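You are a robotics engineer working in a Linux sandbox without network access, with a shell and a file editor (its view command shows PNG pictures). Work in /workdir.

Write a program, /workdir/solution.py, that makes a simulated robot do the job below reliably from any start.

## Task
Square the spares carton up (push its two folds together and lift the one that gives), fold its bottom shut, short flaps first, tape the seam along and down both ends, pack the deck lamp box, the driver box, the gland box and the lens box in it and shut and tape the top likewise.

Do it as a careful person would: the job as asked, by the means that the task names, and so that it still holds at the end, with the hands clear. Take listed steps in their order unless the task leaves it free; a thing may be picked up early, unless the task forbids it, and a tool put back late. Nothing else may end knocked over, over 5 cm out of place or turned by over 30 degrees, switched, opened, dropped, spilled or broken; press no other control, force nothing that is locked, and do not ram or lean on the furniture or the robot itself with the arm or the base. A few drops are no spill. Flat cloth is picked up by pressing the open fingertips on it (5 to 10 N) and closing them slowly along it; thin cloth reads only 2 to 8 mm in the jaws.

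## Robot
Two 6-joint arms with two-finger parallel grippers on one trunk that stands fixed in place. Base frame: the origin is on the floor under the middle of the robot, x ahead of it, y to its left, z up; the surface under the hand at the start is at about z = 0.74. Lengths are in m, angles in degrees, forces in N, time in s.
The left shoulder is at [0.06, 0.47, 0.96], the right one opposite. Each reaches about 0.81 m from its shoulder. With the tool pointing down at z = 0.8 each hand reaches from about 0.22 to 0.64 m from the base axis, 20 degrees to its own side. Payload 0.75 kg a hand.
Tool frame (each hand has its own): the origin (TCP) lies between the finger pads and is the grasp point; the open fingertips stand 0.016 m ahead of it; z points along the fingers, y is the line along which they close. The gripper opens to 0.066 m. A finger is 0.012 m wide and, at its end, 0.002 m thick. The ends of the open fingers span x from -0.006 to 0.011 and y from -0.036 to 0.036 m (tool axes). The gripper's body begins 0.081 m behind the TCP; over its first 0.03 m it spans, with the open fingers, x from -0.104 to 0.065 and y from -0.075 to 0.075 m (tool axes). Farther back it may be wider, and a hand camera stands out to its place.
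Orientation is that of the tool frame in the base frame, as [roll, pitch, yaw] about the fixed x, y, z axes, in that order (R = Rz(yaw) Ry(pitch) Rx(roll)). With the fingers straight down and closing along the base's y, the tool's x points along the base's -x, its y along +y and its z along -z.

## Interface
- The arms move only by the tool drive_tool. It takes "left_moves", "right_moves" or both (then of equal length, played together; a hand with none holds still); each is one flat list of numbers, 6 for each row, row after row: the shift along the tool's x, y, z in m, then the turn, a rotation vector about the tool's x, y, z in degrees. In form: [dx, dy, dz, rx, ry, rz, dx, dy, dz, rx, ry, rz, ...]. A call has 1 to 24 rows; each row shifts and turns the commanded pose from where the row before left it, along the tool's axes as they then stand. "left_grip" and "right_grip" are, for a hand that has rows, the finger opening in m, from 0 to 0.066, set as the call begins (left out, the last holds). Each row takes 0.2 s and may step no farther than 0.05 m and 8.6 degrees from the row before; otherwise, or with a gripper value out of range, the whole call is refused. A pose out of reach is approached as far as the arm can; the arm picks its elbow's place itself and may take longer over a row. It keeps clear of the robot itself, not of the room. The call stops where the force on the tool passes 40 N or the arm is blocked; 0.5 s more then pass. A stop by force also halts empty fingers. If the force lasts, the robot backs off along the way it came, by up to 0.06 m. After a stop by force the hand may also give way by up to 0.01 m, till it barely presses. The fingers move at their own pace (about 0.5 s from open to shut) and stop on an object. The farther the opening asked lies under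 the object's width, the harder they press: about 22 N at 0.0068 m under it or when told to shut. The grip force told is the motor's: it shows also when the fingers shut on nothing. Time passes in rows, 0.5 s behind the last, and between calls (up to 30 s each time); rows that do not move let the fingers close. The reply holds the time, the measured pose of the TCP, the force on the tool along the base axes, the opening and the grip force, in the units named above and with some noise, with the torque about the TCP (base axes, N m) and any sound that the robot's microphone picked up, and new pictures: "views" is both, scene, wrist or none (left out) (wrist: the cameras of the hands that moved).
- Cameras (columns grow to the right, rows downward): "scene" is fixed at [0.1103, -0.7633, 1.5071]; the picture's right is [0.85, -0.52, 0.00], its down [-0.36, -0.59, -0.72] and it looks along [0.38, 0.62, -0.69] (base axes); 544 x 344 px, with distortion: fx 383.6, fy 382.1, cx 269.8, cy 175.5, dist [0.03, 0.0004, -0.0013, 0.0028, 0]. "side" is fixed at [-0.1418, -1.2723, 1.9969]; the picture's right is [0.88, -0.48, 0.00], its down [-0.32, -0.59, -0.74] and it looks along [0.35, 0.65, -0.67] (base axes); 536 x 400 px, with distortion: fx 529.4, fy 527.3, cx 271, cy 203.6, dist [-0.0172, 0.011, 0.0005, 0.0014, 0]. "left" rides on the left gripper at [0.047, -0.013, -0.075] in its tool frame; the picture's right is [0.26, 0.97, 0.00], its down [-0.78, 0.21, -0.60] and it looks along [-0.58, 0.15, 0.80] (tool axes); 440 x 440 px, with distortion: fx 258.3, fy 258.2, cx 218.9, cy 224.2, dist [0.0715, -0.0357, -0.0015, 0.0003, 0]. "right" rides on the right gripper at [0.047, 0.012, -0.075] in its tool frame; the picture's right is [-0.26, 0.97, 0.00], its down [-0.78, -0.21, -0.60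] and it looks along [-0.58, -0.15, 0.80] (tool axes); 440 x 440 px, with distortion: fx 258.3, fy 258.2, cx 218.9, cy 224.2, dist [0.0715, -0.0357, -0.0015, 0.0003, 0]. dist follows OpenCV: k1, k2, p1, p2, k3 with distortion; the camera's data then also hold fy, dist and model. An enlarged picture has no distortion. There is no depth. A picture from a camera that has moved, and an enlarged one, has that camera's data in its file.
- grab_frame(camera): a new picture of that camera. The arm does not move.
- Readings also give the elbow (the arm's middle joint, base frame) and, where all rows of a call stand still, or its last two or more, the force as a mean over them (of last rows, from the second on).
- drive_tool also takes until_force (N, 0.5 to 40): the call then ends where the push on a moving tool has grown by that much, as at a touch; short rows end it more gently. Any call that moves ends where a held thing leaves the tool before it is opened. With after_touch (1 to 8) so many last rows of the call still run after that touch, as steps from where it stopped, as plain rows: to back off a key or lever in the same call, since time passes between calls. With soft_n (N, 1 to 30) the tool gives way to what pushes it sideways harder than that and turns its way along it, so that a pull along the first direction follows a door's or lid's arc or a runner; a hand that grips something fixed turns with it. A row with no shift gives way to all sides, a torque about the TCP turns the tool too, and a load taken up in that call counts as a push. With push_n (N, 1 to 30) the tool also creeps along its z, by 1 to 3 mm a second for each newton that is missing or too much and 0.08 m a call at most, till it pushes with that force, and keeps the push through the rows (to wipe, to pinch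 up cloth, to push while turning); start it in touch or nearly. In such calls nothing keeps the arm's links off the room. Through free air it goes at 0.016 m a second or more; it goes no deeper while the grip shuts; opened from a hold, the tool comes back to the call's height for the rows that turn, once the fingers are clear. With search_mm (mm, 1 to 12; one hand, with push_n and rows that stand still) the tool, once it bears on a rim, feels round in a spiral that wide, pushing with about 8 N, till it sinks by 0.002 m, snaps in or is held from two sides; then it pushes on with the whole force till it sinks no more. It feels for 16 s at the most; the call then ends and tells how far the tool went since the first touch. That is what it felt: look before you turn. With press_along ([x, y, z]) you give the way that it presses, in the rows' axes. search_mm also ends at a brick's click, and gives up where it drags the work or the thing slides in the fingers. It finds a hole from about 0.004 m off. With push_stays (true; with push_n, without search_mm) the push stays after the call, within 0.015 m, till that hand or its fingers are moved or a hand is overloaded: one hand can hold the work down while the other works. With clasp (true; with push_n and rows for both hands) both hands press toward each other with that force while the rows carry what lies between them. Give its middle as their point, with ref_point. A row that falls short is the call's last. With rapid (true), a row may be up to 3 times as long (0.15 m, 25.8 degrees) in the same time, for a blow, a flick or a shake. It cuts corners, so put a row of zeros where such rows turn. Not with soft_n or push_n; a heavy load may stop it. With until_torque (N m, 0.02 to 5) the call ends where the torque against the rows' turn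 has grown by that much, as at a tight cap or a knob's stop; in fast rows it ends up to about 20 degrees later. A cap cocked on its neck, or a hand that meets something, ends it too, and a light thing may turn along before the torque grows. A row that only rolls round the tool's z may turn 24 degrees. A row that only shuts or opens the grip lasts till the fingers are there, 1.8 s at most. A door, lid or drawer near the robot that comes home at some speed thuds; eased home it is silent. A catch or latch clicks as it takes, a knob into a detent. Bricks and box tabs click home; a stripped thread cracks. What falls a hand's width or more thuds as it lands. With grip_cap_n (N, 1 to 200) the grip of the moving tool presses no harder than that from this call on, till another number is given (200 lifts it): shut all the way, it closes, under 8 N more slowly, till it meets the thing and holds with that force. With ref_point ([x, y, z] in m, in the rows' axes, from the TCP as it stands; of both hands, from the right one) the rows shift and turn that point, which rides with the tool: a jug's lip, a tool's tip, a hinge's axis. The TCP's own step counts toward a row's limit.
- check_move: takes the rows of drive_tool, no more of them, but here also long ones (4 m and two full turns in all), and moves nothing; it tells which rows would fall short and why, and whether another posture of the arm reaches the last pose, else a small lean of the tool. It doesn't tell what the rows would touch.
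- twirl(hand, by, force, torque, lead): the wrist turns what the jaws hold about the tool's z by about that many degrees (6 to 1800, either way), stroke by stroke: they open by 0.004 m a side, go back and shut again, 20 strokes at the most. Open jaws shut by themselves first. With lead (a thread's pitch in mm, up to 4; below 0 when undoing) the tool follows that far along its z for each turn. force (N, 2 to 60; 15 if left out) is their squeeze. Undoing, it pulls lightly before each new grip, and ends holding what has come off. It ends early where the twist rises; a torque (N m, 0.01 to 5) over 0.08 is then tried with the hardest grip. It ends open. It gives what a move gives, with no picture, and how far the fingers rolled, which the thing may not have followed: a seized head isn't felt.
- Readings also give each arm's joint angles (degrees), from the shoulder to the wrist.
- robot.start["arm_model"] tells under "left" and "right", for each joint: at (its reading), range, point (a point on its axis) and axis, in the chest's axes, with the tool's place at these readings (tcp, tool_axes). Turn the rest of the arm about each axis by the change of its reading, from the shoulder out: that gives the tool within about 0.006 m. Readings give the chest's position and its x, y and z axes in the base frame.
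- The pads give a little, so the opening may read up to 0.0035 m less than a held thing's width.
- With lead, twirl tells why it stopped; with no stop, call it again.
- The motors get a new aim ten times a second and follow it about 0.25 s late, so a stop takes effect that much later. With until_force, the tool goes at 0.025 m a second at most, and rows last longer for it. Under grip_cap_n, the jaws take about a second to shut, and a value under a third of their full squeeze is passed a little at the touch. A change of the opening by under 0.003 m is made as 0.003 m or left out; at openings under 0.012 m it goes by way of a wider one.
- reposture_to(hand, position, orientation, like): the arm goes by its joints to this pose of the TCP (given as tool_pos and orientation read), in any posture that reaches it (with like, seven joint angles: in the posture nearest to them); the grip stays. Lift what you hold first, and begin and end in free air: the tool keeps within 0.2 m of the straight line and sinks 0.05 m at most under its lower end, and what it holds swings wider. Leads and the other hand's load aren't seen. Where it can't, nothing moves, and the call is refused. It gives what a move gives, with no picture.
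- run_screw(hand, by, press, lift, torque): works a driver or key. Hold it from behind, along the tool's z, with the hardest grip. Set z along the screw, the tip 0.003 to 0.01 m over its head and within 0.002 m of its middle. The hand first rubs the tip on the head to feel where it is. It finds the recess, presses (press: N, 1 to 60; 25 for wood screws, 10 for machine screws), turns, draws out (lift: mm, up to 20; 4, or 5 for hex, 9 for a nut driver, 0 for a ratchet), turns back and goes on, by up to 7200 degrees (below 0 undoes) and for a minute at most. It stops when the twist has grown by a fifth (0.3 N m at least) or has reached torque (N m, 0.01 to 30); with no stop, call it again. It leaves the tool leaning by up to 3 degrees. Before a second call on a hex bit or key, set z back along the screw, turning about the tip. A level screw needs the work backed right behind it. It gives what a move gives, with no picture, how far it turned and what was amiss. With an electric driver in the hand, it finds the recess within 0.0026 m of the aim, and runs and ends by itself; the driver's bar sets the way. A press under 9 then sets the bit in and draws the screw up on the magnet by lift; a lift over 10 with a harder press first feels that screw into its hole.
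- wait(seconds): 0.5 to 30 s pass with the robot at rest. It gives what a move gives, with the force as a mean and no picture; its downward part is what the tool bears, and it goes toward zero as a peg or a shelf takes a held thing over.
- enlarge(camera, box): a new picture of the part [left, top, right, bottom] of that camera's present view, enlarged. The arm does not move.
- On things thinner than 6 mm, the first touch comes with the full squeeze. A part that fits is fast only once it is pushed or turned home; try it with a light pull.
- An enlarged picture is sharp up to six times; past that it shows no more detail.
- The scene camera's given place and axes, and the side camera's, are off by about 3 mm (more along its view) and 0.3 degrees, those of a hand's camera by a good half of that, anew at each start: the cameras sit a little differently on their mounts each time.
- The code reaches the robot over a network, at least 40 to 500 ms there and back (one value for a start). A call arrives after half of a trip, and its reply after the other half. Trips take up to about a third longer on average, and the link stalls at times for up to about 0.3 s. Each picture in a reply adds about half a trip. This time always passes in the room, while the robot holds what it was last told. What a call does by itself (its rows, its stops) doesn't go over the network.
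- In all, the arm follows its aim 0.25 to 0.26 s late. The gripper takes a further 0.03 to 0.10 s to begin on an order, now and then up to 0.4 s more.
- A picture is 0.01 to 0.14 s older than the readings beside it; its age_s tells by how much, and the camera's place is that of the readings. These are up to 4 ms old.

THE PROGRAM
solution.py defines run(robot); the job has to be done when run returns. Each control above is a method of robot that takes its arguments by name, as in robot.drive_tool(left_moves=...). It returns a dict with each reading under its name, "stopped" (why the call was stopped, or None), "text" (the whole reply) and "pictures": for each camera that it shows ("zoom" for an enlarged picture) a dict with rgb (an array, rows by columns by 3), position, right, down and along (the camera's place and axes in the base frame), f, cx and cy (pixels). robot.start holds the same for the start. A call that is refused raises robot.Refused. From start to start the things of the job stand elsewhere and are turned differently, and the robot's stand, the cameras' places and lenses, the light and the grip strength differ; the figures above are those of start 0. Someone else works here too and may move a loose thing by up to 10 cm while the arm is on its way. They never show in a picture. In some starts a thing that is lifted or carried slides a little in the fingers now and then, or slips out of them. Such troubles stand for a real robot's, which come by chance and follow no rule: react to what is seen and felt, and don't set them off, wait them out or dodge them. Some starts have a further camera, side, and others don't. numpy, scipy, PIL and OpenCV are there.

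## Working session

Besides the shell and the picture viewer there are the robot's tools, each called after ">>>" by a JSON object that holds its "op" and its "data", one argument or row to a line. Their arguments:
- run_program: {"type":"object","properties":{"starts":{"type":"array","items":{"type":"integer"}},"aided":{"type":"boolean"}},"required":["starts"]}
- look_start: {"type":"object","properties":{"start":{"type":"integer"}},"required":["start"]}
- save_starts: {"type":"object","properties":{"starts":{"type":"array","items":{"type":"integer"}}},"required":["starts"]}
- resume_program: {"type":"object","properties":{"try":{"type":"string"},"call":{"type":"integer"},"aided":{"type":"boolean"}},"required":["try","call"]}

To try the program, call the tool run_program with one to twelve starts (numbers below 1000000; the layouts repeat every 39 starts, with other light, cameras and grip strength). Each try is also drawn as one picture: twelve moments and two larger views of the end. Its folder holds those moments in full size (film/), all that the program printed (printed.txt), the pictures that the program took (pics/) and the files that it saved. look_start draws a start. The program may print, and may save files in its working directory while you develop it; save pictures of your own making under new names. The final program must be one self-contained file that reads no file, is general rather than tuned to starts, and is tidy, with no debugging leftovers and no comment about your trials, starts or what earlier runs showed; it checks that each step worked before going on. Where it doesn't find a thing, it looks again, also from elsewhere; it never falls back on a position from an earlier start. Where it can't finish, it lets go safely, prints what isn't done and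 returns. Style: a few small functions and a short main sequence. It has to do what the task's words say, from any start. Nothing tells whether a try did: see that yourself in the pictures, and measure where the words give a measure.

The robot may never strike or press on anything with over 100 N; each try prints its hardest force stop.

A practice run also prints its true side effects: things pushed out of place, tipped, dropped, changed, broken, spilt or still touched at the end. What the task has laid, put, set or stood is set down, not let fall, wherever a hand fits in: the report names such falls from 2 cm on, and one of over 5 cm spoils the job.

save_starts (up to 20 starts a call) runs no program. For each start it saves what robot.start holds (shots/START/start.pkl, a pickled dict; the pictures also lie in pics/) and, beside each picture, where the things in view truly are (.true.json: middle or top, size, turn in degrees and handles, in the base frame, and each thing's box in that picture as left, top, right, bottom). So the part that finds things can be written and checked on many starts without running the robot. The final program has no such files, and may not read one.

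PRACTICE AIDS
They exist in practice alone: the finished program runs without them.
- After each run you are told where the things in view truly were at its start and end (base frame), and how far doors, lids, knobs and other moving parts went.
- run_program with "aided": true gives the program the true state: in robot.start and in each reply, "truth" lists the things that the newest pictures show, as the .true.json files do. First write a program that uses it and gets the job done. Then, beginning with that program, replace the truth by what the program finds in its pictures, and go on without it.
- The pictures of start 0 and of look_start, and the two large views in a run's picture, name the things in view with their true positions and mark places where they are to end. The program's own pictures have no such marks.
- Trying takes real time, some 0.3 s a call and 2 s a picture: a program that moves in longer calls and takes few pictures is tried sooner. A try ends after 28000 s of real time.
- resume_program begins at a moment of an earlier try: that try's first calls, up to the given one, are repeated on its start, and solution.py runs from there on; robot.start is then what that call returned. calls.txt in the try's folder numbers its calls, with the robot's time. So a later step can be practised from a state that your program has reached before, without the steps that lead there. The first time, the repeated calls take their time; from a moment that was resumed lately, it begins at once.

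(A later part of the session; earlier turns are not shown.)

```bash
cd /workdir; ls -la . dev; cat dev/core.py; cat dev/mk.sh dev/lg.sh dev/sh.sh
```

```text
.:
total 88
drwxr-xr-x  8 agent agent  4096 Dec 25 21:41 .
drwxr-xr-x 22 root  root   4096 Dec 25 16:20 ..
drwxr-xr-x  2 agent agent  4096 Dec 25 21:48 __pycache__
drwxr-xr-x  2 agent agent  4096 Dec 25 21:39 dev
drwxr-xr-x  2 agent agent  4096 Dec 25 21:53 pics
drwxr-xr-x 77 agent agent  4096 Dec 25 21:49 runs
drwxr-xr-x 41 agent agent  4096 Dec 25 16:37 shots
-rw-r--r--  1 agent agent 56201 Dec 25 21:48 solution.py
drwxr-xr-x  3 agent agent  4096 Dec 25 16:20 start0

dev:
total 164
drwxr-xr-x 2 agent agent  4096 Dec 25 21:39 .
drwxr-xr-x 8 agent agent  4096 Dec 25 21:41 ..
-rw-r--r-- 1 agent agent  6325 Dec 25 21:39 aid.py
-rw-r--r-- 1 agent agent  8075 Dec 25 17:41 base.py
-rw-r--r-- 1 agent agent  1419 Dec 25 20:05 body.py
-rw-r--r-- 1 agent agent  4707 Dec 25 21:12 chk.py
-rw-r--r-- 1 agent agent 14168 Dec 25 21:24 core.py
-rw-r--r-- 1 agent agent  5089 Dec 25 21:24 dbg.py
-rw-r--r-- 1 agent agent  1381 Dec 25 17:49 fit.py
-rw-r--r-- 1 agent agent   597 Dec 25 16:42 grid.py
-rw-r--r-- 1 agent agent  3093 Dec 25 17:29 kin.py
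-rw-r--r-- 1 agent agent   991 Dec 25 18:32 lab.py
-rw-r--r-- 1 agent agent  1615 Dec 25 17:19 lay.py
-rwxr-xr-x 1 agent agent   173 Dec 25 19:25 lg.sh
-rw-r--r-- 1 agent agent   510 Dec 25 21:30 looks.py
-rwxr-xr-x 1 agent agent   159 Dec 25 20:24 mk.sh
-rw-r--r-- 1 agent agent 25526 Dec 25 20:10 old_steps.py
-rwxr-xr-x 1 agent agent   195 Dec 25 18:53 sh.sh
-rw-r--r-- 1 agent agent  6954 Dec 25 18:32 sight.py
-rw-r--r-- 1 agent agent 16472 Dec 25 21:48 steps.py
-rw-r--r-- 1 agent agent  6697 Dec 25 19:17 survey.py
-rw-r--r-- 1 agent agent  1230 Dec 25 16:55 vis.py
import copy
import itertools

import cv2
import numpy as np
from scipy import ndimage
from scipy.optimize import least_squares
from scipy.spatial.transform import Rotation

HANDS = ("left", "right")
TABLE = 0.74
OPEN = 0.066
TIP = 0.016


class Failed(Exception):
    """A step could not be done."""


class Stopped(Failed):
    """A move ended early."""


# ---------------------------------------------------------------- geometry

def vec(*values):
    return np.array(values, float)


X, Y, Z = np.eye(3)


def sin(angle):
    return np.sin(np.radians(angle))


def cos(angle):
    return np.cos(np.radians(angle))


def wrap(angle, period=360):
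    return (angle + period / 2) % period - period / 2


def norm(v):
    return float(np.linalg.norm(v))


def unit(v):
    return v / norm(v)


def heading(angle):
    return vec(cos(angle), sin(angle), 0)


def azimuth(v):
    return float(np.degrees(np.arctan2(v[1], v[0])))


def spin(rotvec):
    """Rotation matrix of a rotation vector in degrees."""
    return cv2.Rodrigues(np.radians(np.asarray(rotvec, float)))[0]


def turn_of(matrix):
    return np.degrees(Rotation.from_matrix(matrix).as_rotvec())


def aim(az, el, roll=0):
    """Tool axes for fingers that point along azimuth az, el below the horizon."""
    return spin(Z * az) @ spin(Y * (90 + el)) @ spin(Z * roll)


def tips(point, axes):
    """Tool pose that has the middle of the fingertips at the point."""
    return point - TIP * axes[:, 2], axes


def moved(pose, shift):
    return pose[0] + shift, pose[1]


def up(pose, height):
    return moved(pose, Z * height)


def steps_between(a, b, step, turn):
    return int(max(norm(b[0] - a[0]) / step, norm(turn_of(a[1].T @ b[1])) / turn)) + 1


def blend(a, b, count):
    turn = turn_of(a[1].T @ b[1])
    return [(a[0] + (b[0] - a[0]) * i / count, a[1] @ spin(turn * i / count))
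            for i in range(1, count + 1)]


# -------------------------------------------------------------- kinematics

SHOULDER = {"left": vec(0.06, 0.47, 0.96), "right": vec(0.06, -0.47, 0.96)}
MIRROR = {"left": -1, "right": 1}
UPPER_ARM, FOREARM, HAND = vec(0.05955, 0, 0.3), 0.3, 0.1997
JOINT_LOW = vec(-175, -104, 2, -175, -105, -175)
JOINT_HIGH = vec(175, 70, 178, 175, 126, 175)
REACH = 0.598
SAG = vec(0, 0.205, 0.12, 0.9, 0.4, 0.9)
PLAY = vec(0.17, 0.24, 0.14, 0.18, 0.27, 0.18)
PLAY_PER_LOAD = vec(0, 0.125, 0.07, 0, 0, 0)


def chain(hand, q):
    """Elbow, wrist and tool positions and the axes of forearm, wrist and tool."""
    side = MIRROR[hand]
    upper = spin(Z * side * q[0]) @ spin(Y * q[1])
    fore = upper @ spin(Y * q[2])
    rolled = fore @ spin(Z * side * q[3])
    tool = rolled @ spin(Y * q[4]) @ spin(Z * side * q[5])
    elbow = SHOULDER[hand] + upper @ UPPER_ARM
    wrist = elbow + fore[:, 2] * FOREARM
    return elbow, wrist, wrist + tool[:, 2] * HAND, fore, rolled, tool


def forward(hand, q):
    parts = chain(hand, q)
    return parts[2], parts[5]


def stretch(hand, pose):
    return norm(pose[0] - pose[1][:, 2] * HAND - SHOULDER[hand])


def postures(hand, pose):
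    """The two sets of joint angles that reach a pose, or none."""
    side, upper, span = MIRROR[hand], norm(UPPER_ARM), stretch(hand, pose)
    if not 0.15 < span < REACH:
        return []
    d = pose[0] - pose[1][:, 2] * HAND - SHOULDER[hand]
    crank = np.arctan2(UPPER_ARM[0], UPPER_ARM[2])
    lift = np.arccos((upper ** 2 + span ** 2 - FOREARM ** 2) / (2 * upper * span))
    bend = np.arccos((span ** 2 - upper ** 2 - FOREARM ** 2) / (2 * upper * FOREARM))
    q1, q2, q3 = np.degrees([np.arctan2(d[1], d[0]),
                             np.arctan2(np.hypot(d[0], d[1]), d[2]) - lift - crank, bend + crank])
    m = (spin(Z * q1) @ spin(Y * (q2 + q3))).T @ pose[1]
    q4, q5, q6 = np.degrees([np.arctan2(m[1, 2], m[0, 2]), np.arccos(np.clip(m[2, 2], -1, 1)),
                             np.arctan2(m[2, 1], -m[2, 0])])
    return [vec(side * q1, q2, q3, side * q4, q5, side * q6),
            vec(side * q1, q2, q3, side * wrap(q4 + 180), -q5, side * wrap(q6 + 180))]


def nearest_posture(hand, pose, last):
    options = [last + wrap(q - last) for q in postures(hand, pose)]
    return min(options, key=lambda q: np.abs(q - last).sum()) if options else None


def leeway(hand, poses, q):
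    """Degrees that the joints keep from their ends, and from a flip, along the poses."""
    least = min((q - JOINT_LOW).min(), (JOINT_HIGH - q).min())
    for a, b in zip(poses, poses[1:]):
        for pose in blend(a, b, steps_between(a, b, 0.02, 4)):
            last, q = q, nearest_posture(hand, pose, q)
            if q is None:
                return -360
            least = min(least, (q - JOINT_LOW).min(), (JOINT_HIGH - q).min(), 30 - np.abs(q - last).max())
    return least


def best_posture(hand, poses):
    """Leeway and joint angles at the first pose from which the others follow best."""
    options = [(leeway(hand, poses, q), q) for q in postures(hand, poses[0])]
    return max(options, default=(-360, None), key=lambda o: min(o[0], 15) - 0.01 * np.abs(o[1][[3, 5]]).sum())


def gravity(hand, q, load):
    """Torque of the arm's weight and its load (kg, place in the tool) about each joint."""
    elbow, wrist, point, fore, rolled, tool = chain(hand, q)
    side, root = MIRROR[hand], SHOULDER[hand]
    masses = [((root + elbow) / 2, 0.8, 2), ((elbow + wrist) / 2, 0.6, 3),
              (wrist + 0.075 * tool[:, 2], 0.9, 6), (point + tool @ load[1], load[0], 6)]
    axes = [(root, Z), (root, fore[:, 1]), (elbow, fore[:, 1]), (wrist, side * fore[:, 2]),
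            (wrist, rolled[:, 1]), (wrist, side * tool[:, 2])]
    return vec(*[sum(9.81 * mass * (axis[1] * (at - on)[0] - axis[0] * (at - on)[1])
                     for at, mass, joints in masses if j < joints) for j, (on, axis) in enumerate(axes)])


# ------------------------------------------------------------------ motion

NO_LOAD = (0.0, vec(0, 0, 0))


class Arm:
    """Where an arm is meant to be, and the command that gets it there despite sag and friction."""

    def __init__(self, hand, reading):
        self.hand, self.load, self.errors = hand, NO_LOAD, np.zeros(12)
        self.reset(reading)

    def reset(self, reading):
        """Start anew from the readings; the command is only a guess until the next move by the joints."""
        self.q, self.way, self.sure = joints_in(reading, self.hand) + self.errors[:6], np.zeros(6), False
        self.sent = self.command(self.truly(reading), self.q)

    def truly(self, reading):
        return corrected(self.hand, joints_in(reading, self.hand), self.errors, pose_in(reading, self.hand))

    def command(self, pose, q=None):
        q = nearest_posture(self.hand, pose, self.q) if q is None else q
        if q is None:
            raise Failed(f"a place is out of the {self.hand} arm's reach")
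        self.way = np.clip(self.way + (q - self.q) / 0.06, -1, 1)
        self.goal, self.q = pose, q
        torque = gravity(self.hand, q, self.load)
        lead = self.way * (PLAY + PLAY_PER_LOAD * np.abs(torque)) - SAG * torque
        return moved(forward(self.hand, q + lead - self.errors[:6]), -self.errors[6:9])

    def row_to(self, pose):
        point, axes = self.sent
        self.sent = pose
        return [float(v) for v in (*(axes.T @ (pose[0] - point)), *turn_of(axes.T @ pose[1]))]


def pose_in(reading, hand):
    return (vec(*reading[hand + "_tool_pos"]),
            Rotation.from_euler("xyz", reading[hand + "_orientation"], degrees=True).as_matrix())


def joints_in(reading, hand):
    return np.delete(reading[hand + "_joint angles"], 2)


def corrected(hand, q, errors, pose):
    """Where something on the hand truly is, given the errors of the joints' zeros and of the arm's place."""
    read, true = forward(hand, q), forward(hand, q + errors[:6])
    turn = true[1] @ read[1].T
    return true[0] + errors[6:9] + turn @ (pose[0] - read[0]), turn @ pose[1]


class Rig:
    """Both arms, moved through poses in the base frame."""

    def __init__(self, robot):
        self.robot, self.reading = robot, robot.start
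        self.arms = {hand: Arm(hand, robot.start) for hand in HANDS}

    def call(self, name, **arguments):
        self.reading = getattr(self.robot, name)(**arguments)
        return self.reading

    def goal(self, hand):
        return self.arms[hand].goal

    def at(self, hand):
        return self.arms[hand].truly(self.reading)

    def force(self, hand):
        return vec(*self.reading[hand + "_ft_force"])

    def width(self, hand):
        return self.reading[hand + "_width"]

    def check(self, *hands):
        """Fail if the last call didn't run to its end; the hands then start anew from where they are."""
        if self.reading["stopped"] or "out of reach" in self.reading["text"]:
            for hand in hands:
                self.arms[hand].reset(self.reading)
            raise Stopped(f"a move was cut short ({self.reading['stopped'] or 'out of reach'})")

    def rows_to(self, commands):
        count = max(steps_between(self.arms[hand].sent, pose, 0.049, 8.5) for hand, pose in commands.items())
        legs = {hand: blend(self.arms[hand].sent, pose, count) for hand, pose in commands.items()}
        return [{hand: self.arms[hand].row_to(leg[i]) for hand, leg in legs.items()} for i in range(count)]

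    def play(self, rows, **extra):
        for i in range(0, len(rows), 24):
            self.call("drive_tool", **{hand + "_moves": [v for row in rows[i:i + 24] for v in row[hand]]
                                       for hand in rows[0]}, **extra)
            self.check(*rows[0])

    def move(self, step=0.04, turn=7.5, rest=0, grips=None, **paths):
        """Take the named hands through their poses together."""
        paths, rows = {hand: path if isinstance(path, list) else [path] for hand, path in paths.items()}, []
        for hand, path in paths.items():
            if leeway(hand, [self.goal(hand)] + path, self.arms[hand].q) == -360:
                raise Failed(f"a place is out of the {hand} arm's reach")
        for i in range(max(map(len, paths.values()))):
            ends = {hand: path[min(i, len(path) - 1)] for hand, path in paths.items()}
            count = max(steps_between(self.goal(hand), end, step, turn) for hand, end in ends.items())
            for poses in zip(*[blend(self.goal(hand), end, count) for hand, end in ends.items()]):
                rows += self.rows_to({hand: self.arms[hand].command(pose) for hand, pose in zip(ends, poses)})
        self.play(rows + [{hand: [0.0] * 6 for hand in paths}] * rest,
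                  **{hand + "_grip": width for hand, width in (grips or {}).items()})

    def shift(self, step=0.04, **shifts):
        self.move(step=step, **{hand: moved(self.goal(hand), by) for hand, by in shifts.items()})

    def grip(self, **widths):
        self.move(rest=2, grips=widths, **{hand: self.goal(hand) for hand in widths})

    def settle(self, tolerance=0.002, **poses):
        """Take out what the readings still show between the hands and these poses."""
        for _ in range(2):
            errors = {hand: pose[0] - self.at(hand)[0] for hand, pose in poses.items()}
            errors = {hand: np.clip(e, -0.015, 0.015) for hand, e in errors.items() if norm(e) > tolerance}
            if errors:
                self.shift(**errors)

    def follow(self, limit=0.035, **paths):
        """Take the hands through their poses against a resistance, leading them by as much as they lag."""
        leads = {hand: np.zeros(3) for hand in paths}
        for poses in zip(*paths.values()):
            poses = dict(zip(paths, poses))
            for _ in range(3):
                self.move(step=0.012, turn=4, **{hand: moved(poses[hand], leads[hand]) for hand in paths})
                lags = {hand: poses[hand][0] - self.at(hand)[0] for hand in paths}
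                for hand, lag in lags.items():
                    leads[hand] = (leads[hand] + lag) * min(1, limit / (norm(leads[hand] + lag) + 1e-9))
                if max(map(norm, lags.values())) < 0.006:
                    break
            else:
                if max(map(norm, lags.values())) > 0.012:
                    return False
        return True

    def swing(self, hand, q):
        """Go by the joints to these angles; in halves where the way is too curved."""
        ahead = copy.copy(self.arms[hand])
        ahead.sent = ahead.command(forward(hand, q), q)
        angles = Rotation.from_matrix(ahead.sent[1]).as_euler("xyz", degrees=True)
        try:
            self.call("reposture_to", hand=hand, position=ahead.sent[0].tolist(),
                      orientation=angles.tolist(), like=np.insert(q, 2, 0).tolist())
        except self.robot.Refused:
            if np.abs(q - self.arms[hand].q).max() < 20:
                raise Failed(f"the {hand} arm can't get to a place") from None
            self.swing(hand, (q + self.arms[hand].q) / 2)
            return self.swing(hand, q)
        ahead.sure, self.arms[hand] = True, ahead
        self.check(hand)

    def reposture(self, hand, *poses):
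        """Go by the joints to the first pose, in the posture that suits the others."""
        q = best_posture(hand, poses)[1]
        if q is None:
            raise Failed(f"a place is out of the {hand} arm's reach")
        self.swing(hand, q)

    def travel(self, **paths):
        """Take the hands through free air to their first poses, ready to follow the others."""
        straight = {hand: path[0] for hand, path in paths.items() if self.arms[hand].sure
                    and leeway(hand, [self.goal(hand), *path], self.arms[hand].q) > min(8, best_posture(hand, path)[0] - 1)}
        for hand in paths:
            if hand not in straight:
                self.reposture(hand, *paths[hand])
        if straight:
            self.move(**straight)

    def look(self, camera):
        """A new picture, with its camera where it truly is."""
        view = View(self.robot.grab_frame(camera=camera)["pictures"][camera])
        if camera in HANDS:
            view.mount(camera, joints_in(self.reading, camera))
            view.correct(self.arms[camera].errors)
        return view
#!/bin/bash
cd /workdir; (cat dev/core.py dev/sight.py dev/survey.py dev/steps.py dev/dbg.py dev/aid.py; cat) > solution.py; python3 -m py_compile solution.py
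#!/bin/bash
cd /workdir; d=$(ls -d runs/* | tail -1); echo $d; cat $d/log.txt | awk -F"|" '{if(NF>1 && $2==p) print $1; else print; if(NF>1)p=$2}'; tail -n 5 $d/printed.txt
#!/bin/bash
cd /workdir; rm -f pics/t.png; d=$(ls -d runs/* | tail -1); c=$1; s=$2; shift; shift; f=""; for n in "$@"; do [ -f $d/$n.png ] && f="$f $d/$n.png"; done; python3 dev/grid.py $c $s $f
```

```bash
cd /workdir; cat dev/steps.py
```

```text
# ------------------------------------------------------------------ carton

LYING, BOTTOM_UP, ON_SIDE, UPRIGHT = range(4)
MIDDLE_HEIGHT = (0.077, 0.127, 0.077, 0.053)
END = {"left": 1, "right": -1}
SQUARING_PLACE, WORK_PLACE, PACKING_PLACE = (0.33, -0.03, 90), (0.335, -0.1, 118), (0.335, 0.035, 100)


class Carton:
    """Where the carton is, and how many quarter turns it has made about its long side."""

    def __init__(self, stance, x, y, az):
        self.stance, self.place, self.az = stance, vec(x, y, az), az
        self.along, self.across = heading(az), heading(az - 90)
        self.rim = MIDDLE_HEIGHT[stance] + 0.05

    def at(self, along, across, height):
        return vec(*self.place[:2], TABLE + height) + along * self.along + across * self.across

    def toward(self, place, share):
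        return Carton(self.stance, *(self.place + share * (vec(*place) - self.place)))


def for_both(path_of):
    return {hand: path_of(hand) for hand in HANDS}


def part(paths, start, end=None):
    return {hand: path[start:end] for hand, path in paths.items()}


def watch(rig, carton, hands=HANDS):
    """Lift the hands to where their cameras see the carton."""
    rig.travel(**{hand: [viewing_pose(hand, carton.at(0, 0, 0.1), 58 * MIRROR[hand], 50, 0, 0.43)] for hand in hands})


def drag_flat(rig, flat):
    """Press on the flat carton and slide it to where both hands can work on it."""
    places = [flat.toward(SQUARING_PLACE, share) for share in np.linspace(0, 1, 6)]
    path = [tips(c.at(-0.06, 0, 0.012), aim(c.az - 30, 72)) for c in places]
    rig.travel(right=[up(path[0], 0.1), *path])
    rig.move(right=up(path[0], 0.015))
    rig.move(right=[up(pose, -0.012) for pose in path], step=0.02, turn=4)
    rig.shift(right=Z * 0.1)


def fold_hook(flat, angle, ahead, down, lean=28):
    """Right fingertip at the flat carton's free fold, once that is lifted by the angle."""
    point = flat.at(ahead - 0.112 - 0.15 * cos(angle), -0.02, 0.15 * sin(angle) + 0.002 - down)
    axes = spin(-flat.along * lean) @ aim(flat.az, 88, -45)
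    return tips(point + 0.033 * axes[:, 1] * np.sign(axes[:, 1] @ flat.along) + 0.006 * axes[:, 0], axes)


def square_up(rig, flat):
    """The left hand backs one fold; the right pushes the other toward it, lifts it and bends it past square."""
    def backing(el, back=0.0, height=0.0):
        return tips(flat.at(0.111 + back, 0, height), aim(flat.az + 180, el))

    low = {"left": backing(72, 0.024), "right": fold_hook(flat, 0, -0.021, 0.002)}
    rig.travel(left=[up(low["left"], 0.1), low["left"]],
               right=[up(low["right"], 0.1), low["right"], fold_hook(flat, 90, 0, 0, 12), fold_hook(flat, 135, 0, 0, 12)])
    rig.move(**for_both(lambda hand: up(low[hand], 0.015)))
    rig.move(left=up(low["left"], -0.003), right=up(low["right"], -0.005), step=0.007)
    left, right = (rig.at(hand)[0][2] - low[hand][0][2] + 0.001 for hand in HANDS)

    def hooks(*rows):
        return [up(fold_hook(flat, *row), right) for row in rows]

    rig.move(left=up(low["left"], left), right=up(low["right"], right))
    rig.move(left=backing(72, 0, left), step=0.01, right=hooks(
        (0, 0, 0.002), *[(angle, ahead, 0.002) for angle, ahead in (
            (0, 0.018), (7, 0.018), (15, 0.015), (20, 0.013), (30, 0.01), (40, 0.008), (50, 0.007))]))
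    rig.move(left=[backing(el, 0, left + 0.001 * i) for i, el in enumerate((62, 54, 48, 45), 1)], step=0.01,
             right=hooks((60, 0.006, 0.002, 24), (70, 0.005, 0.005, 18), (80, 0.004, 0.01, 12), (88, 0.002, 0.016, 12)))
    rig.move(left=[moved(rig.goal("left"), out * flat.along + rise * Z) for out, rise in ((0.03, 0.01), (0.13, 0.15))])
    rig.move(right=hooks(*[(angle, 0.002, 0.016, 12) for angle in (100, 110, 120, 130, 135)]), step=0.01, rest=15)
    rig.move(right=hooks(*[(angle, 0, 0.008, 12) for angle in (125, 115, 105, 95)],
                         (85, 0, -0.01, 12), (80, 0, -0.06, 12)), step=0.01)


CLASP_POINT = ((0, 0.09), (0, 0.128), (-0.02, 0.09))


def tumble(rig, carton, place):
    """Clasp the end walls, lift the carton, roll it forward by a quarter turn and set it down at the place."""
    stance = carton.stance
    offset = vec(*CLASP_POINT[stance]) - (0, MIDDLE_HEIGHT[stance])
    wide, high = ((-0.127, 0.127), (-0.077, 0.077), (-0.127, 0.053))[stance], ((-0.077, 0.077), (-0.127, 0.053))[stance % 2]

    def pose(hand, share, gap, lift=0.0):
        c, angle = carton.toward(place, share), 90 * share
        roll = np.array([[cos(angle), sin(angle)], [-sin(angle), cos(angle)]])
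        across, height = roll @ offset - (0, min(roll[1] @ corner for corner in itertools.product(wide, high)))
        axes = aim(c.az + 180, 12) if hand == "left" else spin(c.along * (angle - 55)) @ aim(c.az, 12)
        return tips(c.at(END[hand] * gap / 2, across, height + lift), axes)

    paths = for_both(lambda hand: [
        pose(hand, 0, 0.4, 0.12), pose(hand, 0, 0.29), pose(hand, 0, 0.24), pose(hand, 0, 0.211),
        *[pose(hand, share, 0.211, 0.025) for share in np.linspace(0, 1, 7)],
        pose(hand, 1, 0.211), pose(hand, 1, 0.29), pose(hand, 1, 0.4, 0.12)])
    rig.travel(**paths)
    rig.move(**part(paths, 1, 3), grips={"left": 0, "right": OPEN})
    rig.move(**part(paths, 3, 4), step=0.007)
    rig.move(**part(paths, 4, 11), step=0.02, turn=5)
    rig.move(**part(paths, 11, 13), step=0.01)
    rig.move(**part(paths, 13))


def slide(rig, carton, place):
    """Pinch both upright short flaps and slide the carton to the place."""
    def pinch(hand, share):
        c = carton.toward(place, share)
        return tips(c.at(END[hand] * 0.121, 0, c.rim + 0.044), spin(-c.across * END[hand] * 12) @ aim(c.az - 90, 90))

    paths = for_both(lambda hand: [up(pinch(hand, 0), 0.07), *[pinch(hand, share) for share in np.linspace(0, 1, 5)],
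                                   up(pinch(hand, 1), 0.07)])
    rig.travel(**paths)
    rig.move(**part(paths, 1, 2), grips=for_both(lambda hand: OPEN), step=0.02)
    rig.grip(left=0, right=0)
    rig.move(**part(paths, 2, 6), step=0.015, turn=4)
    rig.grip(left=OPEN, right=OPEN)
    rig.move(**part(paths, 6))


def on_flap(hinge, inward, angle, radius, off):
    """A point off the outside of a flap that is folded inward by the angle."""
    return hinge + radius * (Z * cos(angle) + inward * sin(angle)) + off * (Z * sin(angle) - inward * cos(angle))


def fold_short_flaps(rig, carton):
    """Bend both short flaps well past flat, so that they stay down when they spring back."""
    def pose(hand, angle, el, radius=0.042, off=0.005):
        inward = -END[hand] * carton.along
        return tips(on_flap(carton.at(END[hand] * 0.112, 0, carton.rim - 0.004), inward, angle, radius, off),
                    aim(azimuth(inward), el, 55))

    paths = for_both(lambda hand: [up(pose(hand, 0, 50, 0.055, 0.035), 0.06), *[pose(hand, *row) for row in (
        (0, 50, 0.055, 0.03), (0, 50, 0.055), (25, 50, 0.052), (50, 55, 0.048), (75, 62, 0.045), (100, 68), (120, 72),
        (136, 76), (149, 82), (110, 72), (85, 72), (80, 72, 0.042, 0.125))]])
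    rig.travel(**paths)
    rig.move(**part(paths, 1, 2), grips=for_both(lambda hand: 0))
    rig.move(**part(paths, 2, 10), step=0.01, turn=4)
    rig.call("wait", seconds=5)
    rig.move(**part(paths, 10, 12), step=0.012, turn=4)
    rig.move(**part(paths, 12))


def fold_long_flaps(rig, carton):
    """Fold both long flaps flat; they spring back half way."""
    def pose(hand, angle, off=0.007):
        hinge = carton.at(0, END[hand] * 0.076, carton.rim)
        return tips(on_flap(hinge, -END[hand] * carton.across, angle, 0.052, off),
                    aim(carton.az + 160, 45, 90) if hand == "left" else aim(carton.az - 20, 55, 90))

    paths = for_both(lambda hand: [
        up(pose(hand, 0, 0.037), 0.07), pose(hand, 0, 0.032),
        *[pose(hand, angle) for angle in (0, 12, 25, 40, 55, 72, 88, 70, 45)], up(pose(hand, 30, 0.027), 0.06)])
    rig.travel(**paths)
    rig.move(**part(paths, 1, 2), grips=for_both(lambda hand: 0))
    folded = rig.follow(**part(paths, 2, 9))
    rig.call("wait", seconds=3)
    rig.move(**part(paths, 9, 11), step=0.012)
    rig.move(**part(paths, 11))
    return folded


# ---------------------------------------------------------------- tape gun

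ROLLER, GUN_MIDDLE, GUN_MASS = vec(0.1415, -0.05, 0), vec(0.02, 0, 0), 0.43
GUN_GRASP = tips(vec(-0.042, -0.018, -0.023), aim(0, 95, 180))

# The roller's way: along the seam, above the top, the handle's lean ahead and its lean aside.
FIRST_END = ((-0.19, 0.02, -10, 0), (-0.15, -0.05, -72, 0), (-0.11, -0.05, -72, 0), (-0.11, -0.025, -72, 0), (-0.11, 0, -72, 0),
             (-0.112, 0.018, -65, 0), (-0.11, 0.016, 0, 0), (-0.1, 0.012, 0, 0), (-0.098, -0.002, 0, 0), (-0.05, -0.002, 0, 0))
SECOND_END = ((-0.05, -0.002, 0, 0), (0.03, -0.002, 0, 0), (0.106, -0.002, 0, 0), (0.106, 0.009, 10, 0), (0.11, 0.009, 65, 0), (0.13, 0.004, 80, 5), (0.132, -0.01, 80, 10),
              (0.116, -0.01, 80, 10), (0.106, -0.01, 80, 10), (0.096, -0.01, 80, 10), (0.086, -0.01, 80, 10), (0.078, -0.01, 80, 10),
              (0.14, -0.02, 65, 10), (0.2, 0.01, 45, 0))


def gun_path(carton, grasp, rows):
    """Tool poses that take the roller through these rows, given the tool's pose on the gun."""
    poses = []
    for a, b in zip(rows, rows[1:]):
        for along, height, lean, aside in np.linspace(a, b, int(abs(b[2] - a[2]) / 8) + 2)[bool(poses):]:
            axes = spin(carton.along * aside) @ spin(-carton.across * lean) @ np.column_stack([-Z, -carton.along, -carton.across])
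            poses.append((carton.at(along, 0, carton.rim + 0.002 + height) + axes @ (grasp[0] - ROLLER), axes @ grasp[1]))
    return poses


def take_gun(rig, gun):
    grasp = (gun[0] + gun[1] @ GUN_GRASP[0], gun[1] @ GUN_GRASP[1])
    rig.travel(right=[up(grasp, 0.1), grasp, up(grasp, 0.3)])
    rig.move(right=grasp, step=0.02, grips={"right": OPEN})
    rig.settle(right=grasp)
    rig.grip(right=0)
    rig.arms["right"].load = (GUN_MASS, GUN_GRASP[1].T @ (GUN_MIDDLE - GUN_GRASP[0]))
    rig.move(right=up(grasp, 0.15), step=0.015)
    rig.move(right=up(grasp, 0.3), step=0.025)
    return grasp


def carrying(azimuth, pitch=10):
    """Joint angles that hold the right hand high, its jaws pointing upward by the pitch."""
    return vec(azimuth, -25, 125, 0, -10 - pitch, 0)


def right_the_gun(rig, carton):
    """Point the jaws upward till the drooping gun has sunk square to them; gives their pose on it."""
    pitch = 60
    for _ in range(3):
        rig.swing("right", carrying(0, pitch))
        rig.call("wait", seconds=1.5)
        rig.reposture("right", *gun_path(carton, GUN_GRASP, FIRST_END + SECOND_END))
        grasp = see_held_gun(rig, GUN_GRASP)
        droop = np.degrees(np.arcsin(grasp[1][0, 2]))
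        if droop < 4:
            return grasp
        pitch = min(pitch + droop + 5, 88)
    raise Failed("the tape gun sits askew in the hand")


def return_gun(rig, grasp):
    rig.reposture("right", up(grasp, 0.3), grasp)
    rig.move(right=up(grasp, 0.16), step=0.03)
    rig.move(right=up(grasp, 0.004), step=0.01)
    rig.arms["right"].load = NO_LOAD
    rig.move(right=grasp)
    rig.grip(right=OPEN)
    rig.move(right=up(grasp, 0.15))


def hold_flaps(rig, carton):
    """Press both long flaps flat with the open left fingers, either side of the seam."""
    path = [tips(carton.at(0.01, 0, carton.rim + height), aim(carton.az + 180, 45))
            for height in (0.1, 0.055, 0.037, 0.022, 0.01, 0.004)]
    rig.travel(left=path)
    rig.move(left=path[1], grips={"left": OPEN})
    flat = rig.follow(left=path[2:])
    rig.shift(left=-Z * 0.005)
    return flat


def hold_aside(rig, carton):
    """Move the left hand's hold off the seam, out of the roller's way."""
    def pose(along, across, height):
        return tips(carton.at(along, across, carton.rim + height), aim(carton.az + 118, 45))

    rig.move(left=[up(rig.goal("left"), 0.04), pose(0.07, 0.07, 0.04), pose(0.04, 0.058, 0.02)], grips={"left": 0})
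    rig.move(left=pose(0.04, 0.058, -0.018), step=0.01)


def tape_seam(rig, carton, gun):
    lay = take_gun(rig, gun)
    grasp = right_the_gun(rig, carton)
    hold_flaps(rig, carton)
    rig.move(right=gun_path(carton, grasp, FIRST_END[:2]), step=0.02)
    rig.move(right=gun_path(carton, grasp, FIRST_END[1:]), step=0.008, turn=4.5)
    hold_aside(rig, carton)
    rig.move(right=gun_path(carton, grasp, SECOND_END), step=0.008, turn=4.5)
    rig.shift(right=Z * 0.06)
    rig.swing("right", carrying(rig.arms["right"].q[0] - 10))
    rig.swing("right", carrying(0))
    rig.shift(left=Z * 0.1)
    return_gun(rig, lay)


# ------------------------------------------------------------------- boxes

BOXES = {"lens box": vec(0.088, 0.044, 0.026), "deck lamp box": vec(0.052, 0.052, 0.042),
         "gland box": vec(0.066, 0.05, 0.032), "driver box": vec(0.075, 0.046, 0.03)}
PARKING_Y, PACKING_EL, FLOOR = 0.285, 65, 0.008
# In the carton: where each box comes down, where it is slid to, and its place across.
PACKING = {"lens box": (0.028, 0.028, 0.022), "deck lamp box": (-0.028, 0.026, 0.036),
           "gland box": (0.026, 0.026, -0.031), "driver box": (-0.031, -0.031, 0.026)}


def box_grasps(name, place, els, ahead=0.0, height=0.012):
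    """Left-hand grasps across the box that the arm reaches, the best first."""
    options = []
    for el, turn in itertools.product(els, range(0, 360, 90 if name == "deck lamp box" else 180)):
        az = place[2] + turn
        grasp = tips(vec(*place[:2], TABLE + height) + ahead * heading(az), aim(az, el))
        if stretch("left", grasp) < 0.588 and best_posture("left", [up(grasp, 0.09), grasp])[0] > 4:
            options.append((abs(wrap(az - azimuth(grasp[0] - SHOULDER["left"]))) / 20 - el, grasp, el))
    return [option[1:] for option in sorted(options, key=lambda o: o[0])]


def pick(rig, grasp, height, *then):
    rig.travel(left=[up(grasp, height), grasp, up(grasp, height), *then])
    rig.move(left=grasp, step=0.025, grips={"left": OPEN})
    rig.settle(left=grasp)
    rig.grip(left=0)


def pull_nearer(rig, name, place):
    """Press on a box that the fingers can't get round, and draw it toward the left arm."""
    top = vec(*place[:2], TABLE + BOXES[name][2] + 0.003)
    way = heading(azimuth(SHOULDER["left"] - top))
    for hand, el in itertools.product(HANDS, (60, 50, 42, 35)):
        press = tips(top, aim(azimuth(top - SHOULDER[hand]), el))
        path = [up(press, 0.06), up(press, 0.01), up(press, -0.012), moved(press, 0.11 * way - 0.012 * Z), moved(press, 0.11 * way + 0.1 * Z)]
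        if max(stretch(hand, pose) for pose in path) < 0.59:
            rig.travel(**{hand: path})
            rig.move(**{hand: path[1]}, grips={hand: 0.02})
            rig.move(**{hand: path[2:4]}, step=0.012)
            rig.move(**{hand: path[4]}, grips={hand: OPEN})
            return
    raise Failed(f"the {name} is out of reach")


def park(rig, name, boxes):
    """Stand the box out of the carton's way, by the left arm."""
    grasps = box_grasps(name, boxes[name], (90, 80, 70, 60, 50))
    if not grasps:
        return pull_nearer(rig, name, boxes[name])
    (grasp, el), others = grasps[0], [place[:2] for other, place in boxes.items() if other != name]
    x = next(x for x in np.arange(0.28, 0.7, 0.005) if all(norm((x, PARKING_Y) - other) > 0.082 for other in others))
    put = tips(vec(x, PARKING_Y, grasp[0][2] + TIP * grasp[1][2, 2] + 0.001), aim(-90, el))
    pick(rig, grasp, 0.09, up(put, 0.08), put)
    rig.move(left=[up(grasp, 0.08), up(put, 0.08), up(put, 0.015)])
    rig.move(left=put, step=0.01)
    rig.grip(left=OPEN)
    rig.move(left=up(put, 0.1))


def pack(rig, name, place, carton):
    """Set the box down in the carton, clear of where the short flaps will be bent in."""
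    first, last, across = PACKING[name]
    side, height = np.sign(across), BOXES[name][2] - 0.011
    grasp = box_grasps(name, place, [PACKING_EL], 0.036 - abs(across), height)[0][0]

    def pose(along, lift):
        return tips(carton.at(along, side * 0.036, max(FLOOR + height, 0.028) + lift), aim(carton.az - 90 * side, PACKING_EL))

    way = [pose(first, 0.19), pose(first, 0.02), pose(first, 0.003), pose(last, 0.002)]
    pick(rig, grasp, 0.2, *way)
    rig.move(left=[up(grasp, 0.2), way[0]])
    rig.move(left=way[1], step=0.025)
    rig.move(left=way[2:], step=0.01)
    rig.grip(left=BOXES[name][1] + 0.008)
    rig.move(left=pose(last, 0.18), step=0.025)
```

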